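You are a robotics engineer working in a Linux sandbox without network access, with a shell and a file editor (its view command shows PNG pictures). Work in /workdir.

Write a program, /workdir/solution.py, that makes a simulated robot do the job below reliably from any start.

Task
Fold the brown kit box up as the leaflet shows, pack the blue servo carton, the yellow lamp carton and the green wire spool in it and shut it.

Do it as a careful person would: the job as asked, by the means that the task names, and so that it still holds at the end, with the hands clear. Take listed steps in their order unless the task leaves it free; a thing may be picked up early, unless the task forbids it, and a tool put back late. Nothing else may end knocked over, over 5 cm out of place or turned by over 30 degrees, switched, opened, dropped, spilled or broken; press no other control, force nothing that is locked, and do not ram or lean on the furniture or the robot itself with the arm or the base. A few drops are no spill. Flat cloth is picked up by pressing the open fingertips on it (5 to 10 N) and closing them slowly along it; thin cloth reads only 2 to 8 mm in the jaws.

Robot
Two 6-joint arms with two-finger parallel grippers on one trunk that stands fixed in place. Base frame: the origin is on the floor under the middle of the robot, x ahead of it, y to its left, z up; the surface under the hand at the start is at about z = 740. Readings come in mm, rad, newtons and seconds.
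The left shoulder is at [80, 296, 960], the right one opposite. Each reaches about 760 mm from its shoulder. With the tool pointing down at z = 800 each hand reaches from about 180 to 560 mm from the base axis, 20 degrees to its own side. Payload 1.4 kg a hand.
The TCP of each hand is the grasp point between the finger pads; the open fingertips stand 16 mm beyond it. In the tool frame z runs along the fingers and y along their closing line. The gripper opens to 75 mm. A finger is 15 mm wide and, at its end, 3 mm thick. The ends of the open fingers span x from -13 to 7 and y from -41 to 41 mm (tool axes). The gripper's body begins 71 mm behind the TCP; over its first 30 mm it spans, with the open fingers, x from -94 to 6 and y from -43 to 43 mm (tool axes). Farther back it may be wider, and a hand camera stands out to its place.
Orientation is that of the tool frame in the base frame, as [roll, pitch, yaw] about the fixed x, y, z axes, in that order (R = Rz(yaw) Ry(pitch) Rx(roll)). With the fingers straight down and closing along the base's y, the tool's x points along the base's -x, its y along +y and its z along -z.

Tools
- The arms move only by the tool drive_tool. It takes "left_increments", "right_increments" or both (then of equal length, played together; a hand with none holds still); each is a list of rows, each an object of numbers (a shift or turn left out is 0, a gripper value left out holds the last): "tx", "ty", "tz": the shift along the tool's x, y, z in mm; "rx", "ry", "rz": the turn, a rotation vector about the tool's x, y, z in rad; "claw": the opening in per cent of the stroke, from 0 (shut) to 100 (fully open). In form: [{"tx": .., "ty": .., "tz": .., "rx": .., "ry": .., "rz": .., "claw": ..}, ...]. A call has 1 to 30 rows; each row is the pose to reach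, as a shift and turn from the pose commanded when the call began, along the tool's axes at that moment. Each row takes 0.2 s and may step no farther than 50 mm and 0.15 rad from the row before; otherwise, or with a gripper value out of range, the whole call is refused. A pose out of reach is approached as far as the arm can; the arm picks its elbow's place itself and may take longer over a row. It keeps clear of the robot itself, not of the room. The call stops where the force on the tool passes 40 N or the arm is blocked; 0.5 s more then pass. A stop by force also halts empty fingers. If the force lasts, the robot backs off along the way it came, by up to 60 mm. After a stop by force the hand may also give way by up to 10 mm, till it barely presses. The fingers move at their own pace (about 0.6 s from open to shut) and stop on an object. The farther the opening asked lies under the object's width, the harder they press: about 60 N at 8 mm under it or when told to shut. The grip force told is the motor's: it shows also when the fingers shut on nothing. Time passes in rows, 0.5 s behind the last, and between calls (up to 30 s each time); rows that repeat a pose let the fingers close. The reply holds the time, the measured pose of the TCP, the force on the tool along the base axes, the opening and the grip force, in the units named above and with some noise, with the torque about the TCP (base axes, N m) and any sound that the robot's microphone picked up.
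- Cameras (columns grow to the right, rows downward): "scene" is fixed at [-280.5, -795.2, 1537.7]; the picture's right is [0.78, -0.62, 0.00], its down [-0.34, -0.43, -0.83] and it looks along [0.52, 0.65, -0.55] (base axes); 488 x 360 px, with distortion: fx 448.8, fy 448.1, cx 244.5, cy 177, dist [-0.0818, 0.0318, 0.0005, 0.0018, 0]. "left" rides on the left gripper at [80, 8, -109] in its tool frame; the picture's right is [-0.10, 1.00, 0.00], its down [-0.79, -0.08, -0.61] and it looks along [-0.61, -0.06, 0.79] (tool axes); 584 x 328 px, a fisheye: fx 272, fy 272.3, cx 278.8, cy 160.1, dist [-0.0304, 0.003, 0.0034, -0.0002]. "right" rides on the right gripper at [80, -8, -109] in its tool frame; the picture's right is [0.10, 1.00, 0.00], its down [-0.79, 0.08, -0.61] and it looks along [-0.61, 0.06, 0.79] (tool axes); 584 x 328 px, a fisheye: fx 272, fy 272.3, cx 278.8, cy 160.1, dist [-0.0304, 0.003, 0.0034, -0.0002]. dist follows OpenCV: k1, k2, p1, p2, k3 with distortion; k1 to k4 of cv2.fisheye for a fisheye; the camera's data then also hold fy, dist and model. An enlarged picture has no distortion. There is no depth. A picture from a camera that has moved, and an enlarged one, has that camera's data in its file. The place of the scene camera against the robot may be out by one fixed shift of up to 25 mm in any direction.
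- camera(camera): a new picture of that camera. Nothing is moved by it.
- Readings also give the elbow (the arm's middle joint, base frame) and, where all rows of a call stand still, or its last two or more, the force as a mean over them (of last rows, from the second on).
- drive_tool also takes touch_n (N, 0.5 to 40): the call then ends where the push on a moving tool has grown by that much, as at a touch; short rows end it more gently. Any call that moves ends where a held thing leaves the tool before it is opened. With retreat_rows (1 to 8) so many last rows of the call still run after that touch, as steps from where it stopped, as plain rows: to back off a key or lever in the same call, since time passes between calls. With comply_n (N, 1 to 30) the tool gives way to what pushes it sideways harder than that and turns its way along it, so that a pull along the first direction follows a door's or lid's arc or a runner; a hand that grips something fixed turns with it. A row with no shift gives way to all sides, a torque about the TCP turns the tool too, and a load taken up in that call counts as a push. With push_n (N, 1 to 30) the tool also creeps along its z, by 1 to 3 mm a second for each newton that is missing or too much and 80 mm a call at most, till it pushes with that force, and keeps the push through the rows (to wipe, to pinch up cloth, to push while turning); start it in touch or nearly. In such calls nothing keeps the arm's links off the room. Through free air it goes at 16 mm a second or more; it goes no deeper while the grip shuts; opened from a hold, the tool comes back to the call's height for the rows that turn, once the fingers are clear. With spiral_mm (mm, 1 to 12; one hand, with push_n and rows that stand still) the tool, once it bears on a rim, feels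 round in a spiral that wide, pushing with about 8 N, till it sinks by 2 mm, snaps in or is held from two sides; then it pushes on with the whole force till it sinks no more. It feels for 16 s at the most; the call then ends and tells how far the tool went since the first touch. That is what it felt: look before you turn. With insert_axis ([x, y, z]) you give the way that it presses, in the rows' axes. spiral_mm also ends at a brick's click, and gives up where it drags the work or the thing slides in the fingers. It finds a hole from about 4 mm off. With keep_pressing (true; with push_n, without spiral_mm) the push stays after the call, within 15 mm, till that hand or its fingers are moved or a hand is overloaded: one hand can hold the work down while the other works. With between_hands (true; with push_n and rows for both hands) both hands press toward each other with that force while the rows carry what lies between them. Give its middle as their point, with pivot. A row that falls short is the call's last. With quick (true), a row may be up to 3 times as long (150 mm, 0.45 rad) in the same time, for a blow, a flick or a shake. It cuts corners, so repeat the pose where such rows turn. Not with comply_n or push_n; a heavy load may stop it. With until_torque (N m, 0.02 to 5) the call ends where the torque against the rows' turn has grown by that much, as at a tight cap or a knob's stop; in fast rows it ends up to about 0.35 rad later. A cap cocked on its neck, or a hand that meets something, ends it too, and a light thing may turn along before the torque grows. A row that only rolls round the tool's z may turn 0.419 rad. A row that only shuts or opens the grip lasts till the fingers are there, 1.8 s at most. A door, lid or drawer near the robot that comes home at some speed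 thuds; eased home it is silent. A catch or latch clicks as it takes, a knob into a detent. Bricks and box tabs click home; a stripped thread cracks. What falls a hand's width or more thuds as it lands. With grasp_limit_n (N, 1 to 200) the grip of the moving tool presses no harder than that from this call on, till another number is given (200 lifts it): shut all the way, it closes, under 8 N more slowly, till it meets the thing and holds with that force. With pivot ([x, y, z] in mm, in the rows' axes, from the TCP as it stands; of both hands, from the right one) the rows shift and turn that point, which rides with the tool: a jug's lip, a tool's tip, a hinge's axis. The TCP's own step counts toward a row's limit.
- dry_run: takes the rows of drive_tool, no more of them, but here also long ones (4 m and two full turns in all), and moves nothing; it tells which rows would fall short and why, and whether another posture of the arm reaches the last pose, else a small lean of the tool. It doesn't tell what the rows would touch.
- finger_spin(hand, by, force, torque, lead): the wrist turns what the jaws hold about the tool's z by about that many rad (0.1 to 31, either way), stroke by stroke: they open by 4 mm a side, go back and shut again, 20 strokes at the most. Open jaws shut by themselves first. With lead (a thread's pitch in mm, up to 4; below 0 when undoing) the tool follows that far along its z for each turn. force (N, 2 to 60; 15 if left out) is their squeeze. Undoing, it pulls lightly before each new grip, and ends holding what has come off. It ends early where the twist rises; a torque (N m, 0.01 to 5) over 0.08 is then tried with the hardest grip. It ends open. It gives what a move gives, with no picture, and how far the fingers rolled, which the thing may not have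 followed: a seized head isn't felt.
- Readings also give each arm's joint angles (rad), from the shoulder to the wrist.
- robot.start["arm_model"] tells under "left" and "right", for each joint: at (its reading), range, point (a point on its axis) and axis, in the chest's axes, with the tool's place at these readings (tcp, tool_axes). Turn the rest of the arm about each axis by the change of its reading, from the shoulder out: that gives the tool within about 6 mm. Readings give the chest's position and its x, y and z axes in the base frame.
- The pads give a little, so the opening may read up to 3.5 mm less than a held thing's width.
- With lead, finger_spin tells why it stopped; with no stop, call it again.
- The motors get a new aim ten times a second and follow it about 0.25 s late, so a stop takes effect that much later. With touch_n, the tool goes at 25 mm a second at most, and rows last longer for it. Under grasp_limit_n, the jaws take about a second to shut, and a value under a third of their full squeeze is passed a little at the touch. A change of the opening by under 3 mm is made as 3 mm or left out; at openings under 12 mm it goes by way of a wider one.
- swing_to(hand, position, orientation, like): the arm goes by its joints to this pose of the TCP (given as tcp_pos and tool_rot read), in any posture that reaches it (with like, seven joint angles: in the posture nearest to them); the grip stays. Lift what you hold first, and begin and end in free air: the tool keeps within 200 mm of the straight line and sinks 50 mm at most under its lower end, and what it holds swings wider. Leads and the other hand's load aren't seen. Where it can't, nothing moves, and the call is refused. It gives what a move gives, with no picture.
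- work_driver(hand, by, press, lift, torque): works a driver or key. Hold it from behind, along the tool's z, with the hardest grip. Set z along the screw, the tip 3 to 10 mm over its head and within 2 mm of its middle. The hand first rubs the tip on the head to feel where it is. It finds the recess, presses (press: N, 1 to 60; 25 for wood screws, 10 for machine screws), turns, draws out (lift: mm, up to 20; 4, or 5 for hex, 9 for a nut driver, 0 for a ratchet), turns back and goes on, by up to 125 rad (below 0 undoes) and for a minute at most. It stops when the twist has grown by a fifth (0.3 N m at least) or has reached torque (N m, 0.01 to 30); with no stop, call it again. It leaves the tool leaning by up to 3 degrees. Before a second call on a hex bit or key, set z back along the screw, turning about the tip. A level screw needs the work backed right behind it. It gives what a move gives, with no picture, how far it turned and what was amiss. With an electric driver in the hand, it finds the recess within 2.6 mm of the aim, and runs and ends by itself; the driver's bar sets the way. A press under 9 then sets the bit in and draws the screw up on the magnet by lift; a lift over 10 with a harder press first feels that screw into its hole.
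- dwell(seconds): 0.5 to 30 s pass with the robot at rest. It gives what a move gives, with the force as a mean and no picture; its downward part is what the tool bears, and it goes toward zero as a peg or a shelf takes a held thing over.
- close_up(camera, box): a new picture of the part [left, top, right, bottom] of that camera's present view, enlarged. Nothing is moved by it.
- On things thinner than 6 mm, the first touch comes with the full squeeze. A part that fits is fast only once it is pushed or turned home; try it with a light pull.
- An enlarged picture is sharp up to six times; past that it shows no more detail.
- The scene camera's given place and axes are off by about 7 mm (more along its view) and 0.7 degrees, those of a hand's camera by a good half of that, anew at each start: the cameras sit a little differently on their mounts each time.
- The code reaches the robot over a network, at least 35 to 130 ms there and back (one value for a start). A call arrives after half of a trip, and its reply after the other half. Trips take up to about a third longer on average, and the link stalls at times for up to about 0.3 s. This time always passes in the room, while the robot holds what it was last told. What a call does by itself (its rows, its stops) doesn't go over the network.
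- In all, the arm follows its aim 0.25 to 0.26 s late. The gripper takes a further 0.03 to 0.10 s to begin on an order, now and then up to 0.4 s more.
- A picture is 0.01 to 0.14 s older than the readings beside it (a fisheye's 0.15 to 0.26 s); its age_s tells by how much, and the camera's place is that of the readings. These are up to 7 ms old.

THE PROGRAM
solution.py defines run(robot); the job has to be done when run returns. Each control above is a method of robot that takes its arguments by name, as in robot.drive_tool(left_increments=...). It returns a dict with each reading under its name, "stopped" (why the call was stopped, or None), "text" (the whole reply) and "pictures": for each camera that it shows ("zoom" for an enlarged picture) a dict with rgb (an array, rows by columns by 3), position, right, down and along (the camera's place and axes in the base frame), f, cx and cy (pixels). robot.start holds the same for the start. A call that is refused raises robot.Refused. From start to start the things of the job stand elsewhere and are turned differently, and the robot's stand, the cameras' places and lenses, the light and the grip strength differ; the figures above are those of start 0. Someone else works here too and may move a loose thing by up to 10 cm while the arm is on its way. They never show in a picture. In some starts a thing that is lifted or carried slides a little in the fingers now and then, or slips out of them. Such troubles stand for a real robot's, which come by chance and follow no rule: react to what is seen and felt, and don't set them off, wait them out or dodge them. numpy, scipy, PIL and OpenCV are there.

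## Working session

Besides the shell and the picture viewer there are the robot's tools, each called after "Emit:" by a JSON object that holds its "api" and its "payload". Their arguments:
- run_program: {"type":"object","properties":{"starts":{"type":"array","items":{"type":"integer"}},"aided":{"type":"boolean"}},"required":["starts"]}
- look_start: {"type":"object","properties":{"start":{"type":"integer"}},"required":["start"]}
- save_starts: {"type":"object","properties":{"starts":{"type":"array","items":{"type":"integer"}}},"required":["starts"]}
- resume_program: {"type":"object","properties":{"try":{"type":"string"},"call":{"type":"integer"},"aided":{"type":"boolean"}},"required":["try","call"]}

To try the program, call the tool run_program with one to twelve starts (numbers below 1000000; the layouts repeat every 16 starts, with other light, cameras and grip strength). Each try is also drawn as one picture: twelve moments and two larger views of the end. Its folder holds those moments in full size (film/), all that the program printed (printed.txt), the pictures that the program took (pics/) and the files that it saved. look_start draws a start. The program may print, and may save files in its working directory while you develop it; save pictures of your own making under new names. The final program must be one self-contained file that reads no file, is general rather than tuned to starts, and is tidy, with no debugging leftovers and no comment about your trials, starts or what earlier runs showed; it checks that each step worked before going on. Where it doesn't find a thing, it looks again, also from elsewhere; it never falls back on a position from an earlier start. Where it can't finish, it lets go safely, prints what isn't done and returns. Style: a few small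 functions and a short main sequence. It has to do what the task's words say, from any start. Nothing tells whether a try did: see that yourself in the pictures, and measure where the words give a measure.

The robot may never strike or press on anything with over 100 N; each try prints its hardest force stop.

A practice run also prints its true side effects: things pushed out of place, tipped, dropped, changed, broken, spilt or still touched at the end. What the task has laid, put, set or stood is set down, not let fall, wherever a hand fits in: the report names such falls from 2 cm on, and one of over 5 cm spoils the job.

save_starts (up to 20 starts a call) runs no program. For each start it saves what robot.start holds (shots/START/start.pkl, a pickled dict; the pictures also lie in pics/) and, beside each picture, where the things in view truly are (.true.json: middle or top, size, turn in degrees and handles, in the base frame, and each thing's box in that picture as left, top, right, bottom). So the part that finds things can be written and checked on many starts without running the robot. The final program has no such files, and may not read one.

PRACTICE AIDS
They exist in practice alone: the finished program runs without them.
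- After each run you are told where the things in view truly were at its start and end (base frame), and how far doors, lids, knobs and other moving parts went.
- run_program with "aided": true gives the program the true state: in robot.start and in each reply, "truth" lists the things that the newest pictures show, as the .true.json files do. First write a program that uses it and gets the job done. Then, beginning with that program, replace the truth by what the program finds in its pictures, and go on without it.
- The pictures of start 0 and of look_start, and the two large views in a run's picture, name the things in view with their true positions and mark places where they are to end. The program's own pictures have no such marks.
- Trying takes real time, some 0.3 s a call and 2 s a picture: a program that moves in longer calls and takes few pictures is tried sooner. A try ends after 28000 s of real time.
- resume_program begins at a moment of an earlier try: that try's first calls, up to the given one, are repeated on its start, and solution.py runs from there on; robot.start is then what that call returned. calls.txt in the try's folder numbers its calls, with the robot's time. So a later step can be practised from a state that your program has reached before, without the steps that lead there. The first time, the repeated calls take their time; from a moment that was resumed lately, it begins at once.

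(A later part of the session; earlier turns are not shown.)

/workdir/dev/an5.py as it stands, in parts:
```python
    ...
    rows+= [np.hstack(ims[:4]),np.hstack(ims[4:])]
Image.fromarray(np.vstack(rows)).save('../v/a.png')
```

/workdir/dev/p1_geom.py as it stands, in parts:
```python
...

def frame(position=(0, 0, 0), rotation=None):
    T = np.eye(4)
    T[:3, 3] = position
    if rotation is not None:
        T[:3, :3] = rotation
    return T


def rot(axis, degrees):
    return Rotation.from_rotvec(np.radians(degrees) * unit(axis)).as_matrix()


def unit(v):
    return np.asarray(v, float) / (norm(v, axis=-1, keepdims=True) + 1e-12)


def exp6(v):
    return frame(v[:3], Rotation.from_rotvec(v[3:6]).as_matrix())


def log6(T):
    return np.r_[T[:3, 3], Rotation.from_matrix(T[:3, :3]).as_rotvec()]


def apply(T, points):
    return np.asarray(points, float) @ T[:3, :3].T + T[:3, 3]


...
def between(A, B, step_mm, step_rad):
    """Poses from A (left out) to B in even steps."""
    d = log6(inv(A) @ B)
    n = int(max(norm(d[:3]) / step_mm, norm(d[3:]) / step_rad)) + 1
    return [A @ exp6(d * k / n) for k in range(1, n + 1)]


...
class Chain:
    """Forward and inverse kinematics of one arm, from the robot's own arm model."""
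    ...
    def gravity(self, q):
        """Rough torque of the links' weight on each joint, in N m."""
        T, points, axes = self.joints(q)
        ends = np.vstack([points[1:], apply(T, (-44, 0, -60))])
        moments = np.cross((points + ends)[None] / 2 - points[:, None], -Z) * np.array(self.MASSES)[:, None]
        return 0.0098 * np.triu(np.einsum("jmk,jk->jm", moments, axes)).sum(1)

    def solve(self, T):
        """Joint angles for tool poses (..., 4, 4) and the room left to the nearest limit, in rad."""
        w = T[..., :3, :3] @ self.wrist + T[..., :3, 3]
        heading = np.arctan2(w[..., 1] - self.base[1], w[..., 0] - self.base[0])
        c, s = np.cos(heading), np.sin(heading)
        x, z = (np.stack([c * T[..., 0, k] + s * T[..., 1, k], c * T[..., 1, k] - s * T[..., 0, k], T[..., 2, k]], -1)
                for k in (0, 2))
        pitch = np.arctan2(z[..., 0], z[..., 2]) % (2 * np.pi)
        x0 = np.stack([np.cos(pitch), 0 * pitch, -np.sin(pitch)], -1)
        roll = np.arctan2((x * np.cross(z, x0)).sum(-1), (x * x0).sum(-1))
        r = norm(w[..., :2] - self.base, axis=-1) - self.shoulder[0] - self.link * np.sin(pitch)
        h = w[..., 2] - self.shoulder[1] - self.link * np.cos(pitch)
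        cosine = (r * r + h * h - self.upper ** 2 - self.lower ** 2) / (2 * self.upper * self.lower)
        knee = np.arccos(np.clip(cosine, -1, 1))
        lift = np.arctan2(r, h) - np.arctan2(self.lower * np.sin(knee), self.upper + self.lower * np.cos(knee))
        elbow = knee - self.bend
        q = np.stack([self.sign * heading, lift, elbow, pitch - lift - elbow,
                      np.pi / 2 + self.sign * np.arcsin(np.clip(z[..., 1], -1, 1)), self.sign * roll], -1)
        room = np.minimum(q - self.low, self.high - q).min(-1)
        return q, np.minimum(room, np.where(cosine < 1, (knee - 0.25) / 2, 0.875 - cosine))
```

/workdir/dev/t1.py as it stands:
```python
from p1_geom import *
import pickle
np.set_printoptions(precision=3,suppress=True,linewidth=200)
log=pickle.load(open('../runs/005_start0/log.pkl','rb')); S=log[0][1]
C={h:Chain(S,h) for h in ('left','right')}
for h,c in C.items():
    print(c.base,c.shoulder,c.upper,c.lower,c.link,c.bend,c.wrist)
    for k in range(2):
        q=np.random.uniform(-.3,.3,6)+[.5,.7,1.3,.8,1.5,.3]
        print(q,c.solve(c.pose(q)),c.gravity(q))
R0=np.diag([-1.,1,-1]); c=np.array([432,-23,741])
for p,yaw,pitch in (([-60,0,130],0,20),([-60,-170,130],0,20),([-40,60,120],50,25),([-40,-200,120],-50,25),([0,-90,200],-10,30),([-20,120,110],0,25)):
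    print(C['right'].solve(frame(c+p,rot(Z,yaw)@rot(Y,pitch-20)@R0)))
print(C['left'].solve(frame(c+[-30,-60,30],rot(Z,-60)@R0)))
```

```bash
cd /workdir/dev && sed -i 's/np.pi \/ 2 + self.sign \* np.arcsin/np.pi \/ 2 - self.sign * np.arcsin/' p1_geom.py && python3 t1.py | sed -n 2,6p
cat > p2_cam.py <<'EOF'


# ---------------------------------------------------------------- pictures

def camera_pose(picture):
    axes = np.transpose([picture["right"], picture["down"], picture["along"]])
    return frame(picture["position"], Rotation.from_matrix(axes).as_matrix())


def project(picture, points):
    """Pixels of points given in the camera's frame."""
    x, y, z = np.moveaxis(points, -1, 0)
    model, k = picture.get("model"), picture.get("dist")
    if model == "fisheye":
        r = np.hypot(x, y) + 1e-9
        t = np.arctan2(r, z)
        scale = np.where(t < 1.5, t * np.polyval([*k[::-1], 1], t * t), 50.0) / r
        a, b = x * scale, y * scale
    else:
        a, b = x / np.maximum(z, 1e-3), y / np.maximum(z, 1e-3)
        if model == "radial":
            r2 = np.minimum(a * a + b * b, 1.0)
            g = 1 + r2 * (k[0] + r2 * (k[1] + r2 * k[4]))
            a, b = (a * g + 2 * k[2] * a * b + k[3] * (r2 + 2 * a * a),
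                    b * g + k[2] * (r2 + 2 * b * b) + 2 * k[3] * a * b)
    return np.stack([picture["f"] * a + picture["cx"], picture.get("fy", picture["f"]) * b + picture["cy"]], -1)


def sample(image, pixels):
    return map_coordinates(image, [pixels[..., 1], pixels[..., 0]], order=1, mode="nearest")


def inside_picture(picture, pixels, margin=2):
    height, width = picture["rgb"].shape[:2]
    return ((pixels >= margin) & (pixels <= (width - 1 - margin, height - 1 - margin))).all(-1)


def edge_normals(picture, points, along, outward):
    """Pixels of edge points (camera's frame) and the edges' outward normals in the picture."""
    pixels = project(picture, points)
    tangent = unit(project(picture, points + 0.3 * along) - pixels)
    normal = tangent[:, ::-1] * (-1, 1)
    side = ((project(picture, points + 0.3 * outward) - pixels) * normal).sum(1)
    return pixels, normal * np.where(side < 0, -1, 1)[:, None]


def steepest_fall(image, pixels, normal, reach):
    """Where the image falls most steeply along each normal, and by how much."""
    steps = np.arange(-reach - 1.5, reach + 1.51, 0.5)
    line = pixels[:, None] + steps[:, None] * normal[:, None]
    across = normal[:, None, ::-1] * (-1, 1)
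    profile = sum(sample(image, line + k * across) for k in (-1, 0, 1)) / 3
    fall = profile[:, :-4] - profile[:, 4:]
    best = np.argmax(fall[:, 1:-1], 1) + 1
    a, b, c = (fall[np.arange(len(best)), best + k] for k in (-1, 0, 1))
    shift = steps[best + 2] + 0.5 * np.clip(0.5 * (a - c) / np.minimum(a - 2 * b + c, -1e-6), -1, 1)
    return pixels + shift[:, None] * normal, b


def robust_fit(residual, x, spread, scale, rounds=4):
    """Gauss-Newton with outliers weighed down; x is counted in units of its spread, with a prior at zero."""
    for _ in range(rounds):
        r = residual(x * spread)
        J = np.transpose([(residual((x + 0.01 * e) * spread) - r) / 0.01 for e in np.eye(len(x))])
        w = 1 / (scale * (1 + (r / scale) ** 2)) ** 2
        H = J.T @ (w[:, None] * J) + np.eye(len(x))
        x = x - np.linalg.solve(H, J.T @ (w * r) + x)
    return x, H


# ---------------------------------------------------------------- the fingers in their own camera

TIP_Z, FINGER_EDGE_X = 16.0, 6.2
FINGER_SLOPE = ((-35, -25, -15, -5, 5, 14), (-43.65, -36.6, -30.15, -23.6, -16.9, -8.45))
FINGER_THICKNESS = ((-45, -32, -20, -9, -2, 5, 14), (20.55, 15.15, 10.05, 6.0, 5.0, 3.7, 2.15))


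def finger_outline(opening):
    """Points of both fingers' silhouettes in the tool frame, with the directions along and out of them."""
    half, rows = opening / 2, []
    for z in np.arange(13, -35, -1.5):
        x, next_x = np.interp([z, z - 1], *FINGER_SLOPE)
        rows.append([(x, half, z), (next_x - x, 0, -1), -Y])
    for z in np.arange(13, -45, -1.5):
        y, next_y = np.interp([z, z - 1], *FINGER_THICKNESS)
        rows.append([(FINGER_EDGE_X, half + y, z), (0, next_y - y, -1), Y])
    rows += [[(FINGER_EDGE_X - 0.4, half + y, TIP_Z - 0.4), Y, X + Z] for y in (1.0, 1.2, 1.4, 1.6)]
    return np.swapaxes(np.vstack([rows, np.array(rows) * (1, -1, 1)]), 0, 1)


def fit_mount(picture, mount, opening):
    """The hand camera's pose in the tool frame, from the fingers' outline; and the share of it that fits."""
    points, along, outward = finger_outline(opening)
    dark = -picture["rgb"].mean(-1)
    zoom = picture["f"] / 272
    spread, x = np.array([4, 4, 4, 0.006, 0.006, 0.006]), np.zeros(6)
    for reach in zoom * np.array([20, 13, 8, 5, 3, 2, 1.5]):
        T = inv(mount @ exp6(x * spread))
        pixels, normal = edge_normals(picture, apply(T, points), along @ T[:3, :3].T, outward @ T[:3, :3].T)
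        edges, fall = steepest_fall(dark, pixels, normal, reach)
        seen = (fall > 8) & inside_picture(picture, edges)

        def residual(v):
            return ((project(picture, apply(inv(mount @ exp6(v)), points)) - edges) * normal).sum(1)[seen]

        x, _ = robust_fit(residual, x, spread, max(0.4 * zoom, reach / 5))
    return mount @ exp6(x * spread), np.sum(abs(residual(x * spread)) < 0.6 * zoom) / len(points)
EOF
cat > p3_tmp.py <<'EOF'

HALF=np.array([(0,322.8),(70,322.8),(80.6,283),(87,283),(87,276),(126.5,260),(126.5,181),(120,168),(113,156),(104,145.5),(95,138.5),(87,136),(87,130),(91.5,130),(91.5,78.5),(94.5,78.5),(94.5,133),(127,133),(137,113),(137,78.5),(139,78.5),(139,-78.5),(137,-78.5),(137,-117.5),(127,-137.5),(94.5,-137.5),(94.5,-78.5),(91.5,-78.5),(91.5,-129.5),(87.5,-129.5),(85,-182),(67,-182),(65,-185),(35,-185),(33,-182),(0,-182)])
SLOT=np.array([(32,-72.5),(32,-77),(68,-77),(68,-72.5),(32,-72.5)])
def flat_samples(step=4):
    P=[];N=[]
    for line in (HALF,SLOT):
        for a,b in zip(line[:-1],line[1:]):
            L=np.linalg.norm(b-a); d=(b-a)/L; n=np.array([-d[1],d[0]])
            if L>=6:
                for t in np.linspace(2.5,L-2.5,max(1,int(L/step))):
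                    q=a+d*t
                    for s in (1,-1):
                        P.append([s*q[0],q[1],3]); N.append([s*n[0],n[1],0])
    return np.array(P),np.array(N)
def brownness(rgb):
    f=rgb.astype('f4'); lum=f.mean(-1)
    k=min(np.percentile((f[...,0]/(f[...,2]+1))[lum>=np.percentile(lum,60)],5),1.25)
    return f[...,0]-k*f[...,2], lum
def fit_flat(p,Tc,rngs=(30,20,12,8,5,3,2,2)):
    P,N=flat_samples(); A=np.cross(N,Z); F,L=brownness(p['rgb']); zoom=p['f']/272
    spread=np.array([15,15,15,.05,.05,.05]); x=np.zeros(6)
    for rng in zoom*np.array(rngs):
        T=inv(Tc@exp6(x*spread))
        px,n=edge_normals(p,apply(T,P),A@T[:3,:3].T,N@T[:3,:3].T)
        e,fall=steepest_fall(F,px,n,rng)
        ok=(fall>8)&inside_picture(p,px)&inside_picture(p,e)&(sample(L,e+5*n)>.6*sample(L,e-3*n))
        res=lambda v: ((project(p,apply(inv(Tc@exp6(v)),P))-e)*n).sum(1)[ok]
        x,H=robust_fit(res,x,spread,max(.4*zoom,rng/6))
    r=res(x*spread)
    return Tc@exp6(x*spread),(ok.sum(),(abs(r)<.8*zoom).sum())
EOF
cat > p4_hand.py <<'EOF'


# ---------------------------------------------------------------- the hands

class Trouble(Exception):
    """A step did not work and the job cannot go on."""


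class Hand:
    """One arm. Poses are true poses in the base frame; the readings' errors are calibrated out."""

    FLEX = np.array([0, 0.0005, 0.002, 0.008, 0.008, 0])
    FRICTION = np.array([0.003, 0.006, 0.004, 0.003, 0.003, 0.004])

    def __init__(self, robot, side):
        self.robot, self.side, self.reply = robot, side, robot.start
        self.chain = Chain(robot.start, side)
        self.offsets = np.zeros(6)
        self.command = self.reading()
        self.goal = self.pose()
        self.lead = np.zeros(6)
        self.mount = inv(self.reading()) @ camera_pose(robot.start["pictures"][side])

    def reading(self):
        rotation = Rotation.from_euler("xyz", self.reply[self.side + "_tool_rot"])
        return frame(self.reply[self.side + "_tcp_pos"], rotation.as_matrix())

    def opening(self):
        return self.reply[self.side + "_gripper_width"]

    def joint_error(self, q):
        return self.offsets + self.FLEX * self.chain.gravity(q)

    def pose(self, reading=None):
        reading = self.reading() if reading is None else reading
        q = self.chain.solve(reading)[0]
        return self.chain.pose(q + self.joint_error(q)) @ inv(self.chain.pose(q)) @ reading

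    def command_for(self, pose, lead):
        q = self.chain.solve(pose)[0]
        return self.chain.pose(q - self.joint_error(q - self.offsets) + lead) @ inv(self.chain.pose(q)) @ pose

    def swing(self, pose):
        """Go through free air by the joints; this also makes the commanded pose known."""
        self.goal, self.lead = pose, np.zeros(6)
        self.command = self.command_for(pose, self.lead)
        self.reply = self.robot.swing_to(hand=self.side, position=self.command[:3, 3].tolist(),
                                         orientation=Rotation.from_matrix(self.command[:3, :3]).as_euler("xyz").tolist())

    def commands(self, poses):
        """Commands for a path; each joint is led by what its friction holds it back."""
        result, q = [], self.chain.solve(self.goal)[0]
        for pose in poses:
            next_q = self.chain.solve(pose)[0]
            self.lead = np.clip(self.lead + 2 * (next_q - q), -self.FRICTION, self.FRICTION)
            result.append(self.command_for(pose, self.lead))
            self.goal, q = pose, next_q
        return result

    def rows(self, commands, claws):
        rows = [dict(zip(("tx", "ty", "tz", "rx", "ry", "rz"), log6(inv(self.command) @ c).tolist())) for c in commands]
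        for row, claw in zip(rows, claws):
            if claw is not None:
                row["claw"] = float(np.clip(claw / 0.75, 0, 100))
        self.command = commands[-1]
        return {self.side + "_increments": rows}

    def move(self, *waypoints, step=20.0, opening=None, **options):
        poses = []
        for target in waypoints:
            poses += between(poses[-1] if poses else self.goal, target, step, min(0.12, step * 0.01))
        commands = self.commands(poses)
        for k in range(0, len(commands), 30):
            part = commands[k:k + 30]
            self.reply = self.robot.drive_tool(**self.rows(part, [opening] * len(part)), **options)
            if self.reply["stopped"]:
                self.command, self.goal = self.reading(), self.pose()
                return False
        return True

    def look(self):
        self.reply = self.robot.dwell(seconds=0.5)
        return self.robot.camera(camera=self.side)["pictures"][self.side]
EOF
cat > x_common.py <<'EOF'

import pickle, time
np.set_printoptions(precision=2,suppress=True,linewidth=200)
LOG=[]
def truth_box(r):
    b=[t for t in r['truth'] if t['name']=='brown kit box'][0]
    return frame([b['centre'][0],b['centre'][1],740],rot(Z,b['yaw']))
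def angles(r):
    return {t['name'][14:]:t['now'] for t in r.get('truth',[]) if 'moves' in t and abs(t['now'])>0.5}
def tool(z,x):
    z=unit(z); x=unit(x-np.dot(x,z)*z); return np.c_[x,np.cross(z,x),z]
def radial_pose(h,p,tilt,roll):
    a=unit(np.r_[p[:2]-h.chain.base,0]); z=np.sin(np.radians(tilt))*a-np.cos(np.radians(tilt))*Z
    return frame(p,tool(z,-a)@rot(Z,roll))
def park(h):
    s=-h.chain.sign
    h.swing(radial_pose(h,np.array([300,s*330,980.]),0,0))
def calibrate(hands,B):
    from scipy.optimize import least_squares
    obs=[]
    for h in hands:
        for o in hands:
            if o is not h: park(o)
        first=True
        for (px,py,pz),tilt,roll in (((20,0,110),20,0),((0,-40,90),35,60),((0,40,90),35,-60),((40,0,120),50,100),((40,0,120),50,-100),((90,0,90),10,30)):
            p=apply(B,[px,py,pz])
            for extra in range(0,50,5):
                T=radial_pose(h,p,tilt+extra,roll)
                if h.chain.solve(T)[1]>0.1: break
            else: continue
            h.swing(T); pic=h.look()
            if first:
                z=h.robot.close_up(camera=h.side,box=[170,90,380,300])['pictures']['zoom']
                m0=h.mount; h.mount,share=fit_mount(z,h.mount,h.opening()); first=False
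                print('mount',h.side,log6(inv(m0)@h.mount),share,log6(inv(m0)@fit_mount(pic,m0,h.opening())[0])); LOG.append(('finger',h.side,h.reply,z))
            Tc,info=fit_flat(pic,inv(B)@h.pose()@h.mount)
            LOG.append(('cal',h.side,h.reply,pic))
            if info[1]>120: obs.append((h,h.reading(),Tc@inv(h.mount)))
            else: print('bad fit',info)
    def res(x):
        for k,h in enumerate(hands): h.offsets=x[6*k:6*k+6]
        Bx=B@exp6(np.r_[x[12:14],0,0,0,x[14]])
        return np.r_[np.concatenate([log6(inv(h.pose(r))@Bx@T)*[1,1,1,300,300,300] for h,r,T in obs]),x[:12]/0.03,x[12:14]/30]
    s=least_squares(res,np.zeros(15),x_scale=[.01]*12+[1,1,.01]); res(s.x)
    print('offsets',np.degrees(s.x[:12]),'box',s.x[12:],'rms',s.fun[:-14].reshape(-1,6).std(0))
    for h in hands: h.goal=h.pose()
    return B@exp6(np.r_[s.x[12:14],0,0,0,s.x[14]])
def save_state(hands,B,name='state.pkl'):
    pickle.dump(([{k:v for k,v in h.__dict__.items() if k!='robot'} for h in hands],B),open(name,'wb'))
def load_state(robot,path):
    ds,B=pickle.load(open(path,'rb')); hands=[]
    for d in ds:
        h=Hand.__new__(Hand); h.__dict__.update(d); h.robot=robot; hands.append(h)
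    return hands,B
def run(robot):
    try: main(robot)
    finally: pickle.dump(LOG,open('log.pkl','wb'))
EOF
cat > x1.py <<'EOF'
def main(robot):
    L,R=hands=[Hand(robot,s) for s in ('left','right')]
    B=calibrate(hands,truth_box(robot.start))
    park(L)
    save_state(hands,B); print('calibrated',robot.dwell(seconds=.5)['clock'])
    # finger parallax
    T=frame(apply(B,[20,30,60]),B[:3,:3]@tool(-Z-0.3*X,X)); R.swing(T)
    for w in (75,40,10):
        R.move(T,T,T,opening=w); pic=R.look()
        z=robot.close_up(camera='right',box=[170,90,380,300])['pictures']['zoom']
        m,share=fit_mount(z,R.mount,R.opening()); print(R.opening(),m[:3,3]-R.mount[:3,3],share); LOG.append(('finger','right',R.reply,z))
    # press on the table and card
    for dz in (20,8,5,3,1,-1,-3,-6,-10,-15,-20,-30,0,20):
        T=frame(apply(B,[60,30,dz+16]),B[:3,:3]@tool(-Z,X))
        R.move(T,step=8); pic=R.look()
        Tc,info=fit_flat(pic,inv(B)@R.pose()@R.mount,(8,5,3,2,2)); Tt=Tc@inv(R.mount); Tk=inv(B)@R.pose()
        print(dz,'kin tip',apply(Tk,[0,0,16]),'vis tip',apply(Tt,[0,0,16]),np.degrees(log6(inv(Tk)@Tt)[3:]),info,R.reply['right_force'],R.reply['stopped'])
EOF
cat > build.sh <<'EOF'
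#!/bin/bash
cd /workdir/dev; cat "$@" > ../solution.py; python3 -m py_compile ../solution.py
EOF
chmod +x build.sh; ./build.sh p1_geom.py p2_cam.py p3_tmp.py p4_hand.py x_common.py x1.py
```

```text
[0.791 0.473 1.383 1.022 1.328 0.069] (array([0.791, 0.473, 1.383, 1.022, 1.328, 0.069]), np.float64(0.44623329913233967)) [ 0.     9.698  5.748  0.564  0.129 -0.   ]
[0.778 0.98  1.127 0.93  1.402 0.575] (array([0.778, 0.98 , 1.127, 0.93 , 1.401, 0.575]), np.float64(0.31844814267464705)) [ 0.    12.495  5.295  0.332  0.093  0.   ]
[  59.94  -300.012] [ 20.017 960.1  ] 264.0234087643745 252.23737339524047 74.0206520456286 -0.23987604201048537 [ -44.089   -0.061 -166.236]
[0.408 0.561 1.224 1.027 1.733 0.258] (array([0.408, 0.561, 1.224, 1.027, 1.733, 0.258]), np.float64(0.3670306066022875)) [ 0.    10.462  5.847  0.658 -0.085 -0.   ]
[0.272 0.949 1.412 0.604 1.53  0.449] (array([0.272, 0.949, 1.412, 0.604, 1.53 , 0.449]), np.float64(0.46090773650857164)) [ 0.    11.912  4.867  0.442  0.022 -0.   ]
```

Emit:
{"api": "run_program", "payload": {"starts": [0], "aided": true}}

```text
start 0: the program crashed; ended at 38 s after 41 calls; force stops 0; side effects: none; picture: runs/007_start0/film.png
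truly, at the start (base frame, mm): brown kit box middle [432.0, -23.0, 741.0], turned 163.0 degrees; blue servo carton middle [386.0, 298.0, 751.0], turned 152.0 degrees; brown kit box inside top [432.0, -25.0, 743.0], turned 163.0 degrees; yellow lamp carton middle [528.0, 266.0, 750.0], turned -165.0 degrees; green wire spool middle [699.0, 191.0, 751.0], turned -28.0 degrees; brown kit box right back ear middle [290.0, -89.0, 741.0], turned to 0.0 degrees (shut 90.0, open 0.0); brown kit box right side middle [322.0, 11.0, 741.0], turned to 0.0 degrees (shut 90.0, open 0.0); brown kit box right front ear middle [354.0, 114.0, 741.0], turned to -0.0 degrees (shut 90.0, open 0.0); brown kit box right lid wing middle [269.0, -192.0, 741.0], turned to 0.0 degrees (shut 90.0, open 0.0); brown kit box back wall middle [400.0, -124.0, 741.0], turned to -0.0 degrees (shut 90.0, open 0.0); brown kit box inner wall middle [480.0, 129.0, 741.0], turned to 0.0 degrees (shut 90.0, open 0.0); brown kit box wall top middle [472.0, 104.0, 741.0], turned to -0.0 degrees (shut 90.0, open 0.0); brown kit box lid middle [370.0, -220.0, 741.0], turned to 0.0 degrees (shut 90.0, open 0.0); brown kit box front wall middle [464.0, 77.0, 741.0], turned to -0.0 degrees (shut 90.0, open 0.0); brown kit box left back ear middle [511.0, -158.0, 741.0], turned to 0.0 degrees (shut 90.0, open 0.0); brown kit box left side middle [542.0, -58.0, 741.0], turned to 0.0 degrees (shut 90.0, open 0.0)
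truly, at the end (base frame, mm): brown kit box middle [432.0, -23.0, 741.0], turned 163.0 degrees; blue servo carton middle [386.0, 298.0, 751.0], turned 152.0 degrees; brown kit box inside top [432.0, -25.0, 743.0], turned 163.0 degrees; yellow lamp carton middle [528.0, 266.0, 750.0], turned -165.0 degrees; green wire spool middle [699.0, 191.0, 751.0], turned -28.0 degrees; brown kit box right side middle [322.0, 11.0, 741.0], turned to 0.0 degrees (shut 90.0, open 0.0); brown kit box right back ear middle [290.0, -89.0, 741.0], turned to 0.0 degrees (shut 90.0, open 0.0); brown kit box right front ear middle [354.0, 114.0, 741.0], turned to -0.0 degrees (shut 90.0, open 0.0); brown kit box back wall middle [400.0, -124.0, 741.0], turned to -0.0 degrees (shut 90.0, open 0.0); brown kit box front wall middle [464.0, 77.0, 741.0], turned to -0.0 degrees (shut 90.0, open 0.0); brown kit box wall top middle [472.0, 104.0, 741.0], turned to -0.0 degrees (shut 90.0, open 0.0); brown kit box inner wall middle [480.0, 129.0, 741.0], turned to 0.0 degrees (shut 90.0, open 0.0); brown kit box left side middle [542.0, -58.0, 741.0], turned to 0.0 degrees (shut 90.0, open 0.0); brown kit box right lid wing middle [269.0, -192.0, 741.0], turned to 0.0 degrees (shut 90.0, open 0.0); brown kit box lid middle [370.0, -220.0, 741.0], turned to 0.0 degrees (shut 90.0, open 0.0); brown kit box left back ear middle [511.0, -158.0, 741.0], turned to 0.0 degrees (shut 90.0, open 0.0)
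truly, parts that move: brown kit box right back ear turns from 90 (shut) to 0 (open) degrees: 0 at the start, 0 to 0 on the way, 0 at the end; brown kit box right side turns from 90 (shut) to 0 (open) degrees: 0 at the start, 0 to 0 on the way, 0 at the end; brown kit box right front ear turns from 90 (shut) to 0 (open) degrees: -0 at the start, -0 to -0 on the way, -0 at the end; brown kit box right lid wing turns from 90 (shut) to 0 (open) degrees: 0 at the start, 0 to 0 on the way, 0 at the end; brown kit box back wall turns from 90 (shut) to 0 (open) degrees: -0 at the start, -0 to -0 on the way, -0 at the end; brown kit box inner wall turns from 90 (shut) to 0 (open) degrees: 0 at the start, 0 to 0 on the way, 0 at the end; brown kit box wall top turns from 90 (shut) to 0 (open) degrees: -0 at the start, -0 to -0 on the way, -0 at the end; brown kit box lid turns from 90 (shut) to 0 (open) degrees: 0 at the start, 0 to 0 on the way, 0 at the end
mount left [-1.4  -2.11  4.9   0.   -0.    0.  ] 0.7533333333333333 [-1.05 -2.9   5.5  -0.   -0.    0.  ]
bad fit (np.int64(70), np.int64(62))
bad fit (np.int64(98), np.int64(84))
mount right [ 0.   -0.17 10.75 -0.01 -0.   -0.01] 0.7333333333333333 [ 0.08  0.   11.14 -0.   -0.   -0.  ]
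offsets [ 2.06 -0.72 -0.36 -2.74  1.74  2.01 -1.91 -0.77  0.66  0.38 -0.89 -1.31] box [-4.12 11.07 -0.03] rms [0.76 0.86 0.58 1.25 0.91 1.03]
Traceback (most recent call last):
  File "solution.py", line 396, in run
    try: main(robot)
         ~~~~^^^^^^^
  File "solution.py", line 402, in main
    save_state(hands,B); print('calibrated',robot.dwell(seconds=.5)['clock'])
    ~~~~~~~~~~^^^^^^^^^
  File "solution.py", line 389, in save_state
    pickle.dump(([{k:v for k,v in h.__dict__.items() if k!='robot'} for h in hands],B),open(name,'wb'))
    ~~~~~~~~~~~^^^^^^^^^^^^^^^^^^^^^^^^^^^^^^^^^^^^^^^^^^^^^^^^^^^^^^^^^^^^^^^^^^^^^^^^^^^^^^^^^^^^^^^^
_pickle.PicklingError: Can't pickle <class '<run_path>.Chain'>: import of module '<run_path>' failed
```

```bash
cd /workdir/dev && python3 - <<'EOF'
s=open('x_common.py').read()
s=s.replace("if k!='robot'}","if k not in('robot','chain')}").replace("for h in hands],B),open","for h in hands],B,[h.chain.__dict__ for h in hands]),open")
s=s.replace("ds,B=pickle.load","ds,B,cs=pickle.load").replace("for d in ds:","for d,c in zip(ds,cs):").replace("h.robot=robot; hands","h.robot=robot; h.chain=Chain.__new__(Chain); h.chain.__dict__.update(c); hands")
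open('x_common.py','w').write(s)
EOF
./build.sh p1_geom.py p2_cam.py p3_tmp.py p4_hand.py x_common.py x1.py
```

```text
(no output)
```

Emit:
{"api": "run_program", "payload": {"starts": [0], "aided": true}}

```text
start 0: the program ran to its end; ended at 77 s after 97 calls; force stops 0; side effects: none; picture: runs/008_start0/film.png
truly, at the start (base frame, mm): brown kit box middle [432.0, -23.0, 741.0], turned 163.0 degrees; blue servo carton middle [386.0, 298.0, 751.0], turned 152.0 degrees; brown kit box inside top [432.0, -25.0, 743.0], turned 163.0 degrees; yellow lamp carton middle [528.0, 266.0, 750.0], turned -165.0 degrees; green wire spool middle [699.0, 191.0, 751.0], turned -28.0 degrees; brown kit box right back ear middle [290.0, -89.0, 741.0], turned to 0.0 degrees (shut 90.0, open 0.0); brown kit box right side middle [322.0, 11.0, 741.0], turned to 0.0 degrees (shut 90.0, open 0.0); brown kit box right front ear middle [354.0, 114.0, 741.0], turned to -0.0 degrees (shut 90.0, open 0.0); brown kit box right lid wing middle [269.0, -192.0, 741.0], turned to 0.0 degrees (shut 90.0, open 0.0); brown kit box back wall middle [400.0, -124.0, 741.0], turned to -0.0 degrees (shut 90.0, open 0.0); brown kit box inner wall middle [480.0, 129.0, 741.0], turned to 0.0 degrees (shut 90.0, open 0.0); brown kit box wall top middle [472.0, 104.0, 741.0], turned to -0.0 degrees (shut 90.0, open 0.0); brown kit box lid middle [370.0, -220.0, 741.0], turned to 0.0 degrees (shut 90.0, open 0.0); brown kit box front wall middle [464.0, 77.0, 741.0], turned to -0.0 degrees (shut 90.0, open 0.0); brown kit box left back ear middle [511.0, -158.0, 741.0], turned to 0.0 degrees (shut 90.0, open 0.0); brown kit box left side middle [542.0, -58.0, 741.0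], turned to 0.0 degrees (shut 90.0, open 0.0)
truly, at the end (base frame, mm): brown kit box middle [432.0, -23.0, 741.0], turned 163.0 degrees; blue servo carton middle [386.0, 298.0, 751.0], turned 152.0 degrees; brown kit box inside top [432.0, -25.0, 743.0], turned 163.0 degrees; yellow lamp carton middle [528.0, 266.0, 750.0], turned -165.0 degrees; green wire spool middle [699.0, 191.0, 751.0], turned -28.0 degrees; brown kit box right side middle [322.0, 11.0, 742.0], turned to 0.1 degrees (shut 90.0, open 0.0); brown kit box right back ear middle [290.0, -89.0, 742.0], turned to 0.1 degrees (shut 90.0, open 0.0); brown kit box back wall middle [400.0, -124.0, 742.0], turned to 0.0 degrees (shut 90.0, open 0.0); brown kit box front wall middle [464.0, 78.0, 742.0], turned to -0.0 degrees (shut 90.0, open 0.0); brown kit box right front ear middle [354.0, 114.0, 742.0], turned to -0.0 degrees (shut 90.0, open 0.0); brown kit box wall top middle [472.0, 104.0, 742.0], turned to -0.0 degrees (shut 90.0, open 0.0); brown kit box left side middle [542.0, -58.0, 742.0], turned to 0.0 degrees (shut 90.0, open 0.0); brown kit box right lid wing middle [269.0, -192.0, 742.0], turned to 0.0 degrees (shut 90.0, open 0.0); brown kit box lid middle [370.0, -220.0, 742.0], turned to -0.0 degrees (shut 90.0, open 0.0); brown kit box left back ear middle [511.0, -158.0, 742.0], turned to 0.0 degrees (shut 90.0, open 0.0); brown kit box inner wall middle [480.0, 129.0, 742.0], turned to -0.0 degrees (shut 90.0, open 0.0)
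truly, parts that move: brown kit box right back ear turns from 90 (shut) to 0 (open) degrees: 0 at the start, 0 to 0.1 on the way, 0.1 at the end; brown kit box right side turns from 90 (shut) to 0 (open) degrees: 0 at the start, 0 to 0.1 on the way, 0.1 at the end; brown kit box right front ear turns from 90 (shut) to 0 (open) degrees: -0 at the start, -0 to -0 on the way, -0 at the end; brown kit box right lid wing turns from 90 (shut) to 0 (open) degrees: 0 at the start, 0 to 0 on the way, 0 at the end; brown kit box back wall turns from 90 (shut) to 0 (open) degrees: -0 at the start, -0 to 0.1 on the way, 0 at the end; brown kit box inner wall turns from 90 (shut) to 0 (open) degrees: 0 at the start, 0 to 0 on the way, -0 at the end; brown kit box wall top turns from 90 (shut) to 0 (open) degrees: -0 at the start, -0 to -0 on the way, -0 at the end; brown kit box lid turns from 90 (shut) to 0 (open) degrees: 0 at the start, 0 to 0 on the way, -0 at the end
mount left [-1.45 -2.07  4.89  0.   -0.    0.  ] 0.76 [-1.01 -2.91  5.52 -0.   -0.    0.  ]
bad fit (np.int64(68), np.int64(60))
bad fit (np.int64(99), np.int64(84))
mount right [ 0.03 -0.04 10.75 -0.01 -0.   -0.01] 0.7133333333333334 [ 0.07  0.   11.15 -0.   -0.   -0.  ]
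offsets [ 2.06 -0.72 -0.33 -2.76  1.78  2.   -1.92 -0.73  0.6   0.38 -0.88 -1.33] box [-4.1  10.9  -0.03] rms [0.64 0.77 0.56 1.31 0.77 0.97]
calibrated 38.7
75.0 [0.24 0.07 0.25] 0.7266666666666667
40.0 [-1.31  0.09  1.89] 0.7866666666666666
9.9 [-4.23  0.79  6.19] 0.6533333333333333
20 kin tip [59.02 29.66 20.02] vis tip [58.48 29.36 20.76] [ 0.08 -0.11  0.39] (np.int64(311), np.int64(268)) [-0.8, 0.1, -0.1] None
8 kin tip [60.51 31.06  6.78] vis tip [59.87 31.16  7.46] [ 0.07 -0.13  0.33] (np.int64(304), np.int64(257)) [0.7, 0.4, -0.7] None
5 kin tip [60.55 31.27  3.71] vis tip [59.92 31.38  4.51] [ 0.15 -0.07  0.35] (np.int64(305), np.int64(260)) [-0.1, -0.7, 1.4] None
3 kin tip [60.58 31.18  3.61] vis tip [59.92 31.34  4.5 ] [ 0.15 -0.05  0.36] (np.int64(302), np.int64(258)) [-0.2, 0.3, 1.8] None
1 kin tip [60.61 31.08  3.41] vis tip [59.93 31.3   4.49] [ 0.14 -0.03  0.37] (np.int64(303), np.int64(259)) [-0.5, -1.1, 2.6] None
-1 kin tip [60.54 31.04  3.32] vis tip [59.92 31.32  4.45] [ 0.13 -0.14  0.35] (np.int64(301), np.int64(258)) [-0.4, -0.1, 3.9] None
-3 kin tip [60.54 31.1   3.23] vis tip [59.9  31.33  4.42] [ 0.12 -0.1   0.32] (np.int64(299), np.int64(255)) [-1.3, -0.5, 4.2] None
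-6 kin tip [60.51 30.95  3.04] vis tip [59.92 31.38  4.42] [ 0.11 -0.16  0.44] (np.int64(299), np.int64(254)) [0.3, 0.3, 5.3] None
-10 kin tip [60.64 30.88  2.74] vis tip [59.91 31.43  4.36] [ 0.02 -0.13  0.41] (np.int64(301), np.int64(259)) [-0.9, -2.0, 7.9] None
-15 kin tip [60.68 30.76  2.24] vis tip [59.9  31.3   4.34] [ 0.09 -0.01  0.42] (np.int64(301), np.int64(256)) [-2.1, -2.4, 10.2] None
-20 kin tip [60.83 30.82  2.27] vis tip [59.89 31.33  4.33] [ 0.02 -0.09  0.42] (np.int64(298), np.int64(256)) [-1.3, -2.7, 11.4] None
-30 kin tip [61.45 30.27  1.49] vis tip [59.88 31.33  4.28] [-0.03  0.03  0.52] (np.int64(302), np.int64(254)) [-1.3, -2.6, 15.2] None
0 kin tip [60.85 29.44  4.44] vis tip [59.17 30.49  4.94] [-0.   -0.02  0.58] (np.int64(295), np.int64(251)) [-1.1, -0.8, 0.1] None
20 kin tip [60.31 28.75 20.37] vis tip [58.61 29.32 20.78] [-0.02  0.    0.55] (np.int64(312), np.int64(270)) [-0.2, 0.1, -0.8] None
```

```bash
cd /workdir; d=$(ls -d runs/* | tail -1); cat $d/printed.txt; sed -n 40,44p $d/calls.txt
```

```text
mount left [-1.45 -2.07  4.89  0.   -0.    0.  ] 0.76 [-1.01 -2.91  5.52 -0.   -0.    0.  ]
bad fit (np.int64(68), np.int64(60))
bad fit (np.int64(99), np.int64(84))
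mount right [ 0.03 -0.04 10.75 -0.01 -0.   -0.01] 0.7133333333333334 [ 0.07  0.   11.15 -0.   -0.   -0.  ]
offsets [ 2.06 -0.72 -0.33 -2.76  1.78  2.   -1.92 -0.73  0.6   0.38 -0.88 -1.33] box [-4.1  10.9  -0.03] rms [0.64 0.77 0.56 1.31 0.77 0.97]
calibrated 38.7
75.0 [0.24 0.07 0.25] 0.7266666666666667
40.0 [-1.31  0.09  1.89] 0.7866666666666666
9.9 [-4.23  0.79  6.19] 0.6533333333333333
20 kin tip [59.02 29.66 20.02] vis tip [58.48 29.36 20.76] [ 0.08 -0.11  0.39] (np.int64(311), np.int64(268)) [-0.8, 0.1, -0.1] None
8 kin tip [60.51 31.06  6.78] vis tip [59.87 31.16  7.46] [ 0.07 -0.13  0.33] (np.int64(304), np.int64(257)) [0.7, 0.4, -0.7] None
5 kin tip [60.55 31.27  3.71] vis tip [59.92 31.38  4.51] [ 0.15 -0.07  0.35] (np.int64(305), np.int64(260)) [-0.1, -0.7, 1.4] None
3 kin tip [60.58 31.18  3.61] vis tip [59.92 31.34  4.5 ] [ 0.15 -0.05  0.36] (np.int64(302), np.int64(258)) [-0.2, 0.3, 1.8] None
1 kin tip [60.61 31.08  3.41] vis tip [59.93 31.3   4.49] [ 0.14 -0.03  0.37] (np.int64(303), np.int64(259)) [-0.5, -1.1, 2.6] None
-1 kin tip [60.54 31.04  3.32] vis tip [59.92 31.32  4.45] [ 0.13 -0.14  0.35] (np.int64(301), np.int64(258)) [-0.4, -0.1, 3.9] None
-3 kin tip [60.54 31.1   3.23] vis tip [59.9  31.33  4.42] [ 0.12 -0.1   0.32] (np.int64(299), np.int64(255)) [-1.3, -0.5, 4.2] None
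-6 kin tip [60.51 30.95  3.04] vis tip [59.92 31.38  4.42] [ 0.11 -0.16  0.44] (np.int64(299), np.int64(254)) [0.3, 0.3, 5.3] None
-10 kin tip [60.64 30.88  2.74] vis tip [59.91 31.43  4.36] [ 0.02 -0.13  0.41] (np.int64(301), np.int64(259)) [-0.9, -2.0, 7.9] None
-15 kin tip [60.68 30.76  2.24] vis tip [59.9  31.3   4.34] [ 0.09 -0.01  0.42] (np.int64(301), np.int64(256)) [-2.1, -2.4, 10.2] None
-20 kin tip [60.83 30.82  2.27] vis tip [59.89 31.33  4.33] [ 0.02 -0.09  0.42] (np.int64(298), np.int64(256)) [-1.3, -2.7, 11.4] None
-30 kin tip [61.45 30.27  1.49] vis tip [59.88 31.33  4.28] [-0.03  0.03  0.52] (np.int64(302), np.int64(254)) [-1.3, -2.6, 15.2] None
0 kin tip [60.85 29.44  4.44] vis tip [59.17 30.49  4.94] [-0.   -0.02  0.58] (np.int64(295), np.int64(251)) [-1.1, -0.8, 0.1] None
20 kin tip [60.31 28.75 20.37] vis tip [58.61 29.32 20.78] [-0.02  0.    0.55] (np.int64(312), np.int64(270)) [-0.2, 0.1, -0.8] None
40 35.8 s camera
41 37.7 s swing_to
42 38.7 s dwell
43 39.6 s swing_to
44 40.8 s drive_tool
```

```bash
cd /workdir/dev && cat p1_geom.py p2_cam.py p3_tmp.py > lib.py && cat > an7.py <<'EOF'
from lib import *
import lib, pickle, json, glob
from PIL import Image
np.set_printoptions(precision=2,suppress=True,linewidth=200)
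B=frame([432,-23,740],rot(Z,162.7))
pics=[]
for f in sorted(glob.glob('../runs/006_start0/pics/*zoom.png')):
    p=json.load(open(f[:-3]+'json')); p['rgb']=np.array(Image.open(f).convert('RGB')); pics.append(p)
for e in pickle.load(open('../runs/005_start0/log.pkl','rb')):
    if e[0]=='pic': pics.append(e[3]['pictures'][e[1]])
for e in pickle.load(open('../runs/008_start0/log.pkl','rb')):
    if e[0]=='cal': pics.append(e[3])
D=[]
for p in pics:
    T,info=fit_flat(p,inv(B)@camera_pose(p))
    if info[1]>60 and info[1]>.7*info[0]: D.append([p,T,brownness(p['rgb'])])
print(len(pics),len(D),[p['f'] for p,_,_ in D[:7]])
V0=np.vstack([HALF,SLOT]).astype(float); nh=len(HALF)
segs=[(i,i+1) for i in range(len(V0)-1) if i!=nh-1]
S=[(a,b,t,s) for a,b in segs for L in [norm(V0[b]-V0[a])] if L>=3.9 for t in np.linspace(min(.5,1.5/L),max(.5,1-1.5/L),max(1,int(L/3))) for s in (1,-1)]
a,b,t,s=map(np.array,zip(*S))
def pts(V):
    q=V[a]*(1-t[:,None])+V[b]*t[:,None]; d=unit(V[b]-V[a])
    return np.c_[s*q[:,0],q[:,1],0*s+3],np.c_[-s*d[:,1],d[:,0],0*s]
V=V0.copy(); sp=np.array([1,1,1,.004,.004,.004])
for it in range(6):
    P,N=pts(V); A=np.cross(N,Z); nV=V.size; n=nV+6*len(D); H=np.zeros((n,n)); g=np.zeros(n); allr=[]
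    for k,(p,T,(F,L)) in enumerate(D):
        Ti=inv(T); zoom=p['f']/272
        px,nn=edge_normals(p,apply(Ti,P),A@Ti[:3,:3].T,N@Ti[:3,:3].T)
        e,fall=steepest_fall(F,px,nn,2.5*zoom)
        ok=(fall>10)&inside_picture(p,px)&inside_picture(p,e)&(sample(L,e+5*zoom*nn)>.6*sample(L,e-3*zoom*nn))
        f=lambda T,P: ((project(p,apply(inv(T),P))-e)*nn).sum(1)
        r=f(T,P); J=np.zeros((len(r),n))
        for j in range(6): J[:,nV+6*k+j]=(f(T@exp6(np.eye(6)[j]*sp*.01),P)-r)/.01
        dx=(f(T,P+.01*X)-r)/.01*s; dy=(f(T,P+.01*Y)-r)/.01; i=np.arange(len(r))
        J[i,2*a]+=dx*(1-t); J[i,2*b]+=dx*t; J[i,2*a+1]+=dy*(1-t); J[i,2*b+1]+=dy*t
        w=ok/(1+(r/.5)**2)**2/.25; H+=J.T@(w[:,None]*J); g+=J.T@(w*r); allr+=list(r[ok])
    H[:nV,:nV]+=np.eye(nV)*.5; g[:nV]+=.5*(V-V0).ravel(); H+=np.eye(n)*1e-3
    for idx,val in ((2*0+1,322.8),(2*1+1,322.8),(2*20+0,140),(2*21+0,140),(2*13,91.5),(2*28,91.5),(2*28+1,-129.5),(2*29+1,-129.5)):
        H[idx,idx]+=5; g[idx]+=5*(V.ravel()[idx]-val)
    x=-np.linalg.solve(H,g); V+=x[:nV].reshape(-1,2)
    for k in range(len(D)): D[k][1]=D[k][1]@exp6(x[nV+6*k:nV+6*k+6]*sp)
    print(np.median(np.abs(allr)))
print([tuple(map(float,v.round(1))) for v in V])
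pickle.dump((V,[(p,T) for p,T,_ in D]),open('outline.pkl','wb'))
# rectified detail
ims=[]
for (k,x0,x1,y0,y1) in ((1,20,145,-190,-65),(2,50,175,100,225),(4,50,175,220,345)):
    p,T,_=D[k]; xs,ys=np.meshgrid(np.arange(x0,x1,.22),np.arange(y1,y0,-.22))
    uv=project(p,apply(inv(T),np.stack([xs,ys,0*xs+3],-1))).astype('f4'); im=cv2.remap(p['rgb'],uv[...,0],uv[...,1],cv2.INTER_CUBIC)
    for v in V: cv2.circle(im,(int((v[0]-x0)/.22),int((y1-v[1])/.22)),2,(255,0,0),-1)
    ims.append(im)
Image.fromarray(np.hstack(ims)).save('../v/a.png')
EOF
python3 an7.py
```

```text
36 36 [414.3, 409.3, 414.3, 409.3, 414.3, 409.3, 272.0]
0.13096078485137097
0.09631841629687721
0.08988086506635438
0.0892841629676501
0.0895892754190451
0.08966413885282601
[(-0.0, 322.7), (70.4, 322.6), (81.9, 283.6), (87.2, 283.1), (87.7, 276.2), (126.7, 260.8), (126.8, 180.8), (120.4, 167.4), (112.4, 154.4), (103.7, 144.2), (95.3, 138.5), (87.0, 136.1), (87.6, 131.3), (91.4, 130.6), (91.4, 78.5), (94.9, 78.5), (94.7, 134.3), (127.3, 134.2), (137.5, 114.1), (137.4, 78.5), (139.4, 78.5), (139.5, -78.5), (137.6, -78.5), (137.7, -117.7), (127.6, -137.7), (95.1, -137.9), (95.2, -78.5), (92.1, -78.5), (92.2, -129.5), (89.1, -129.5), (85.9, -181.9), (67.0, -182.4), (65.0, -185.2), (35.0, -185.1), (33.0, -182.2), (-0.0, -182.1), (32.1, -72.5), (32.1, -76.5), (68.7, -76.5), (68.4, -72.1), (32.0, -72.1)]
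```

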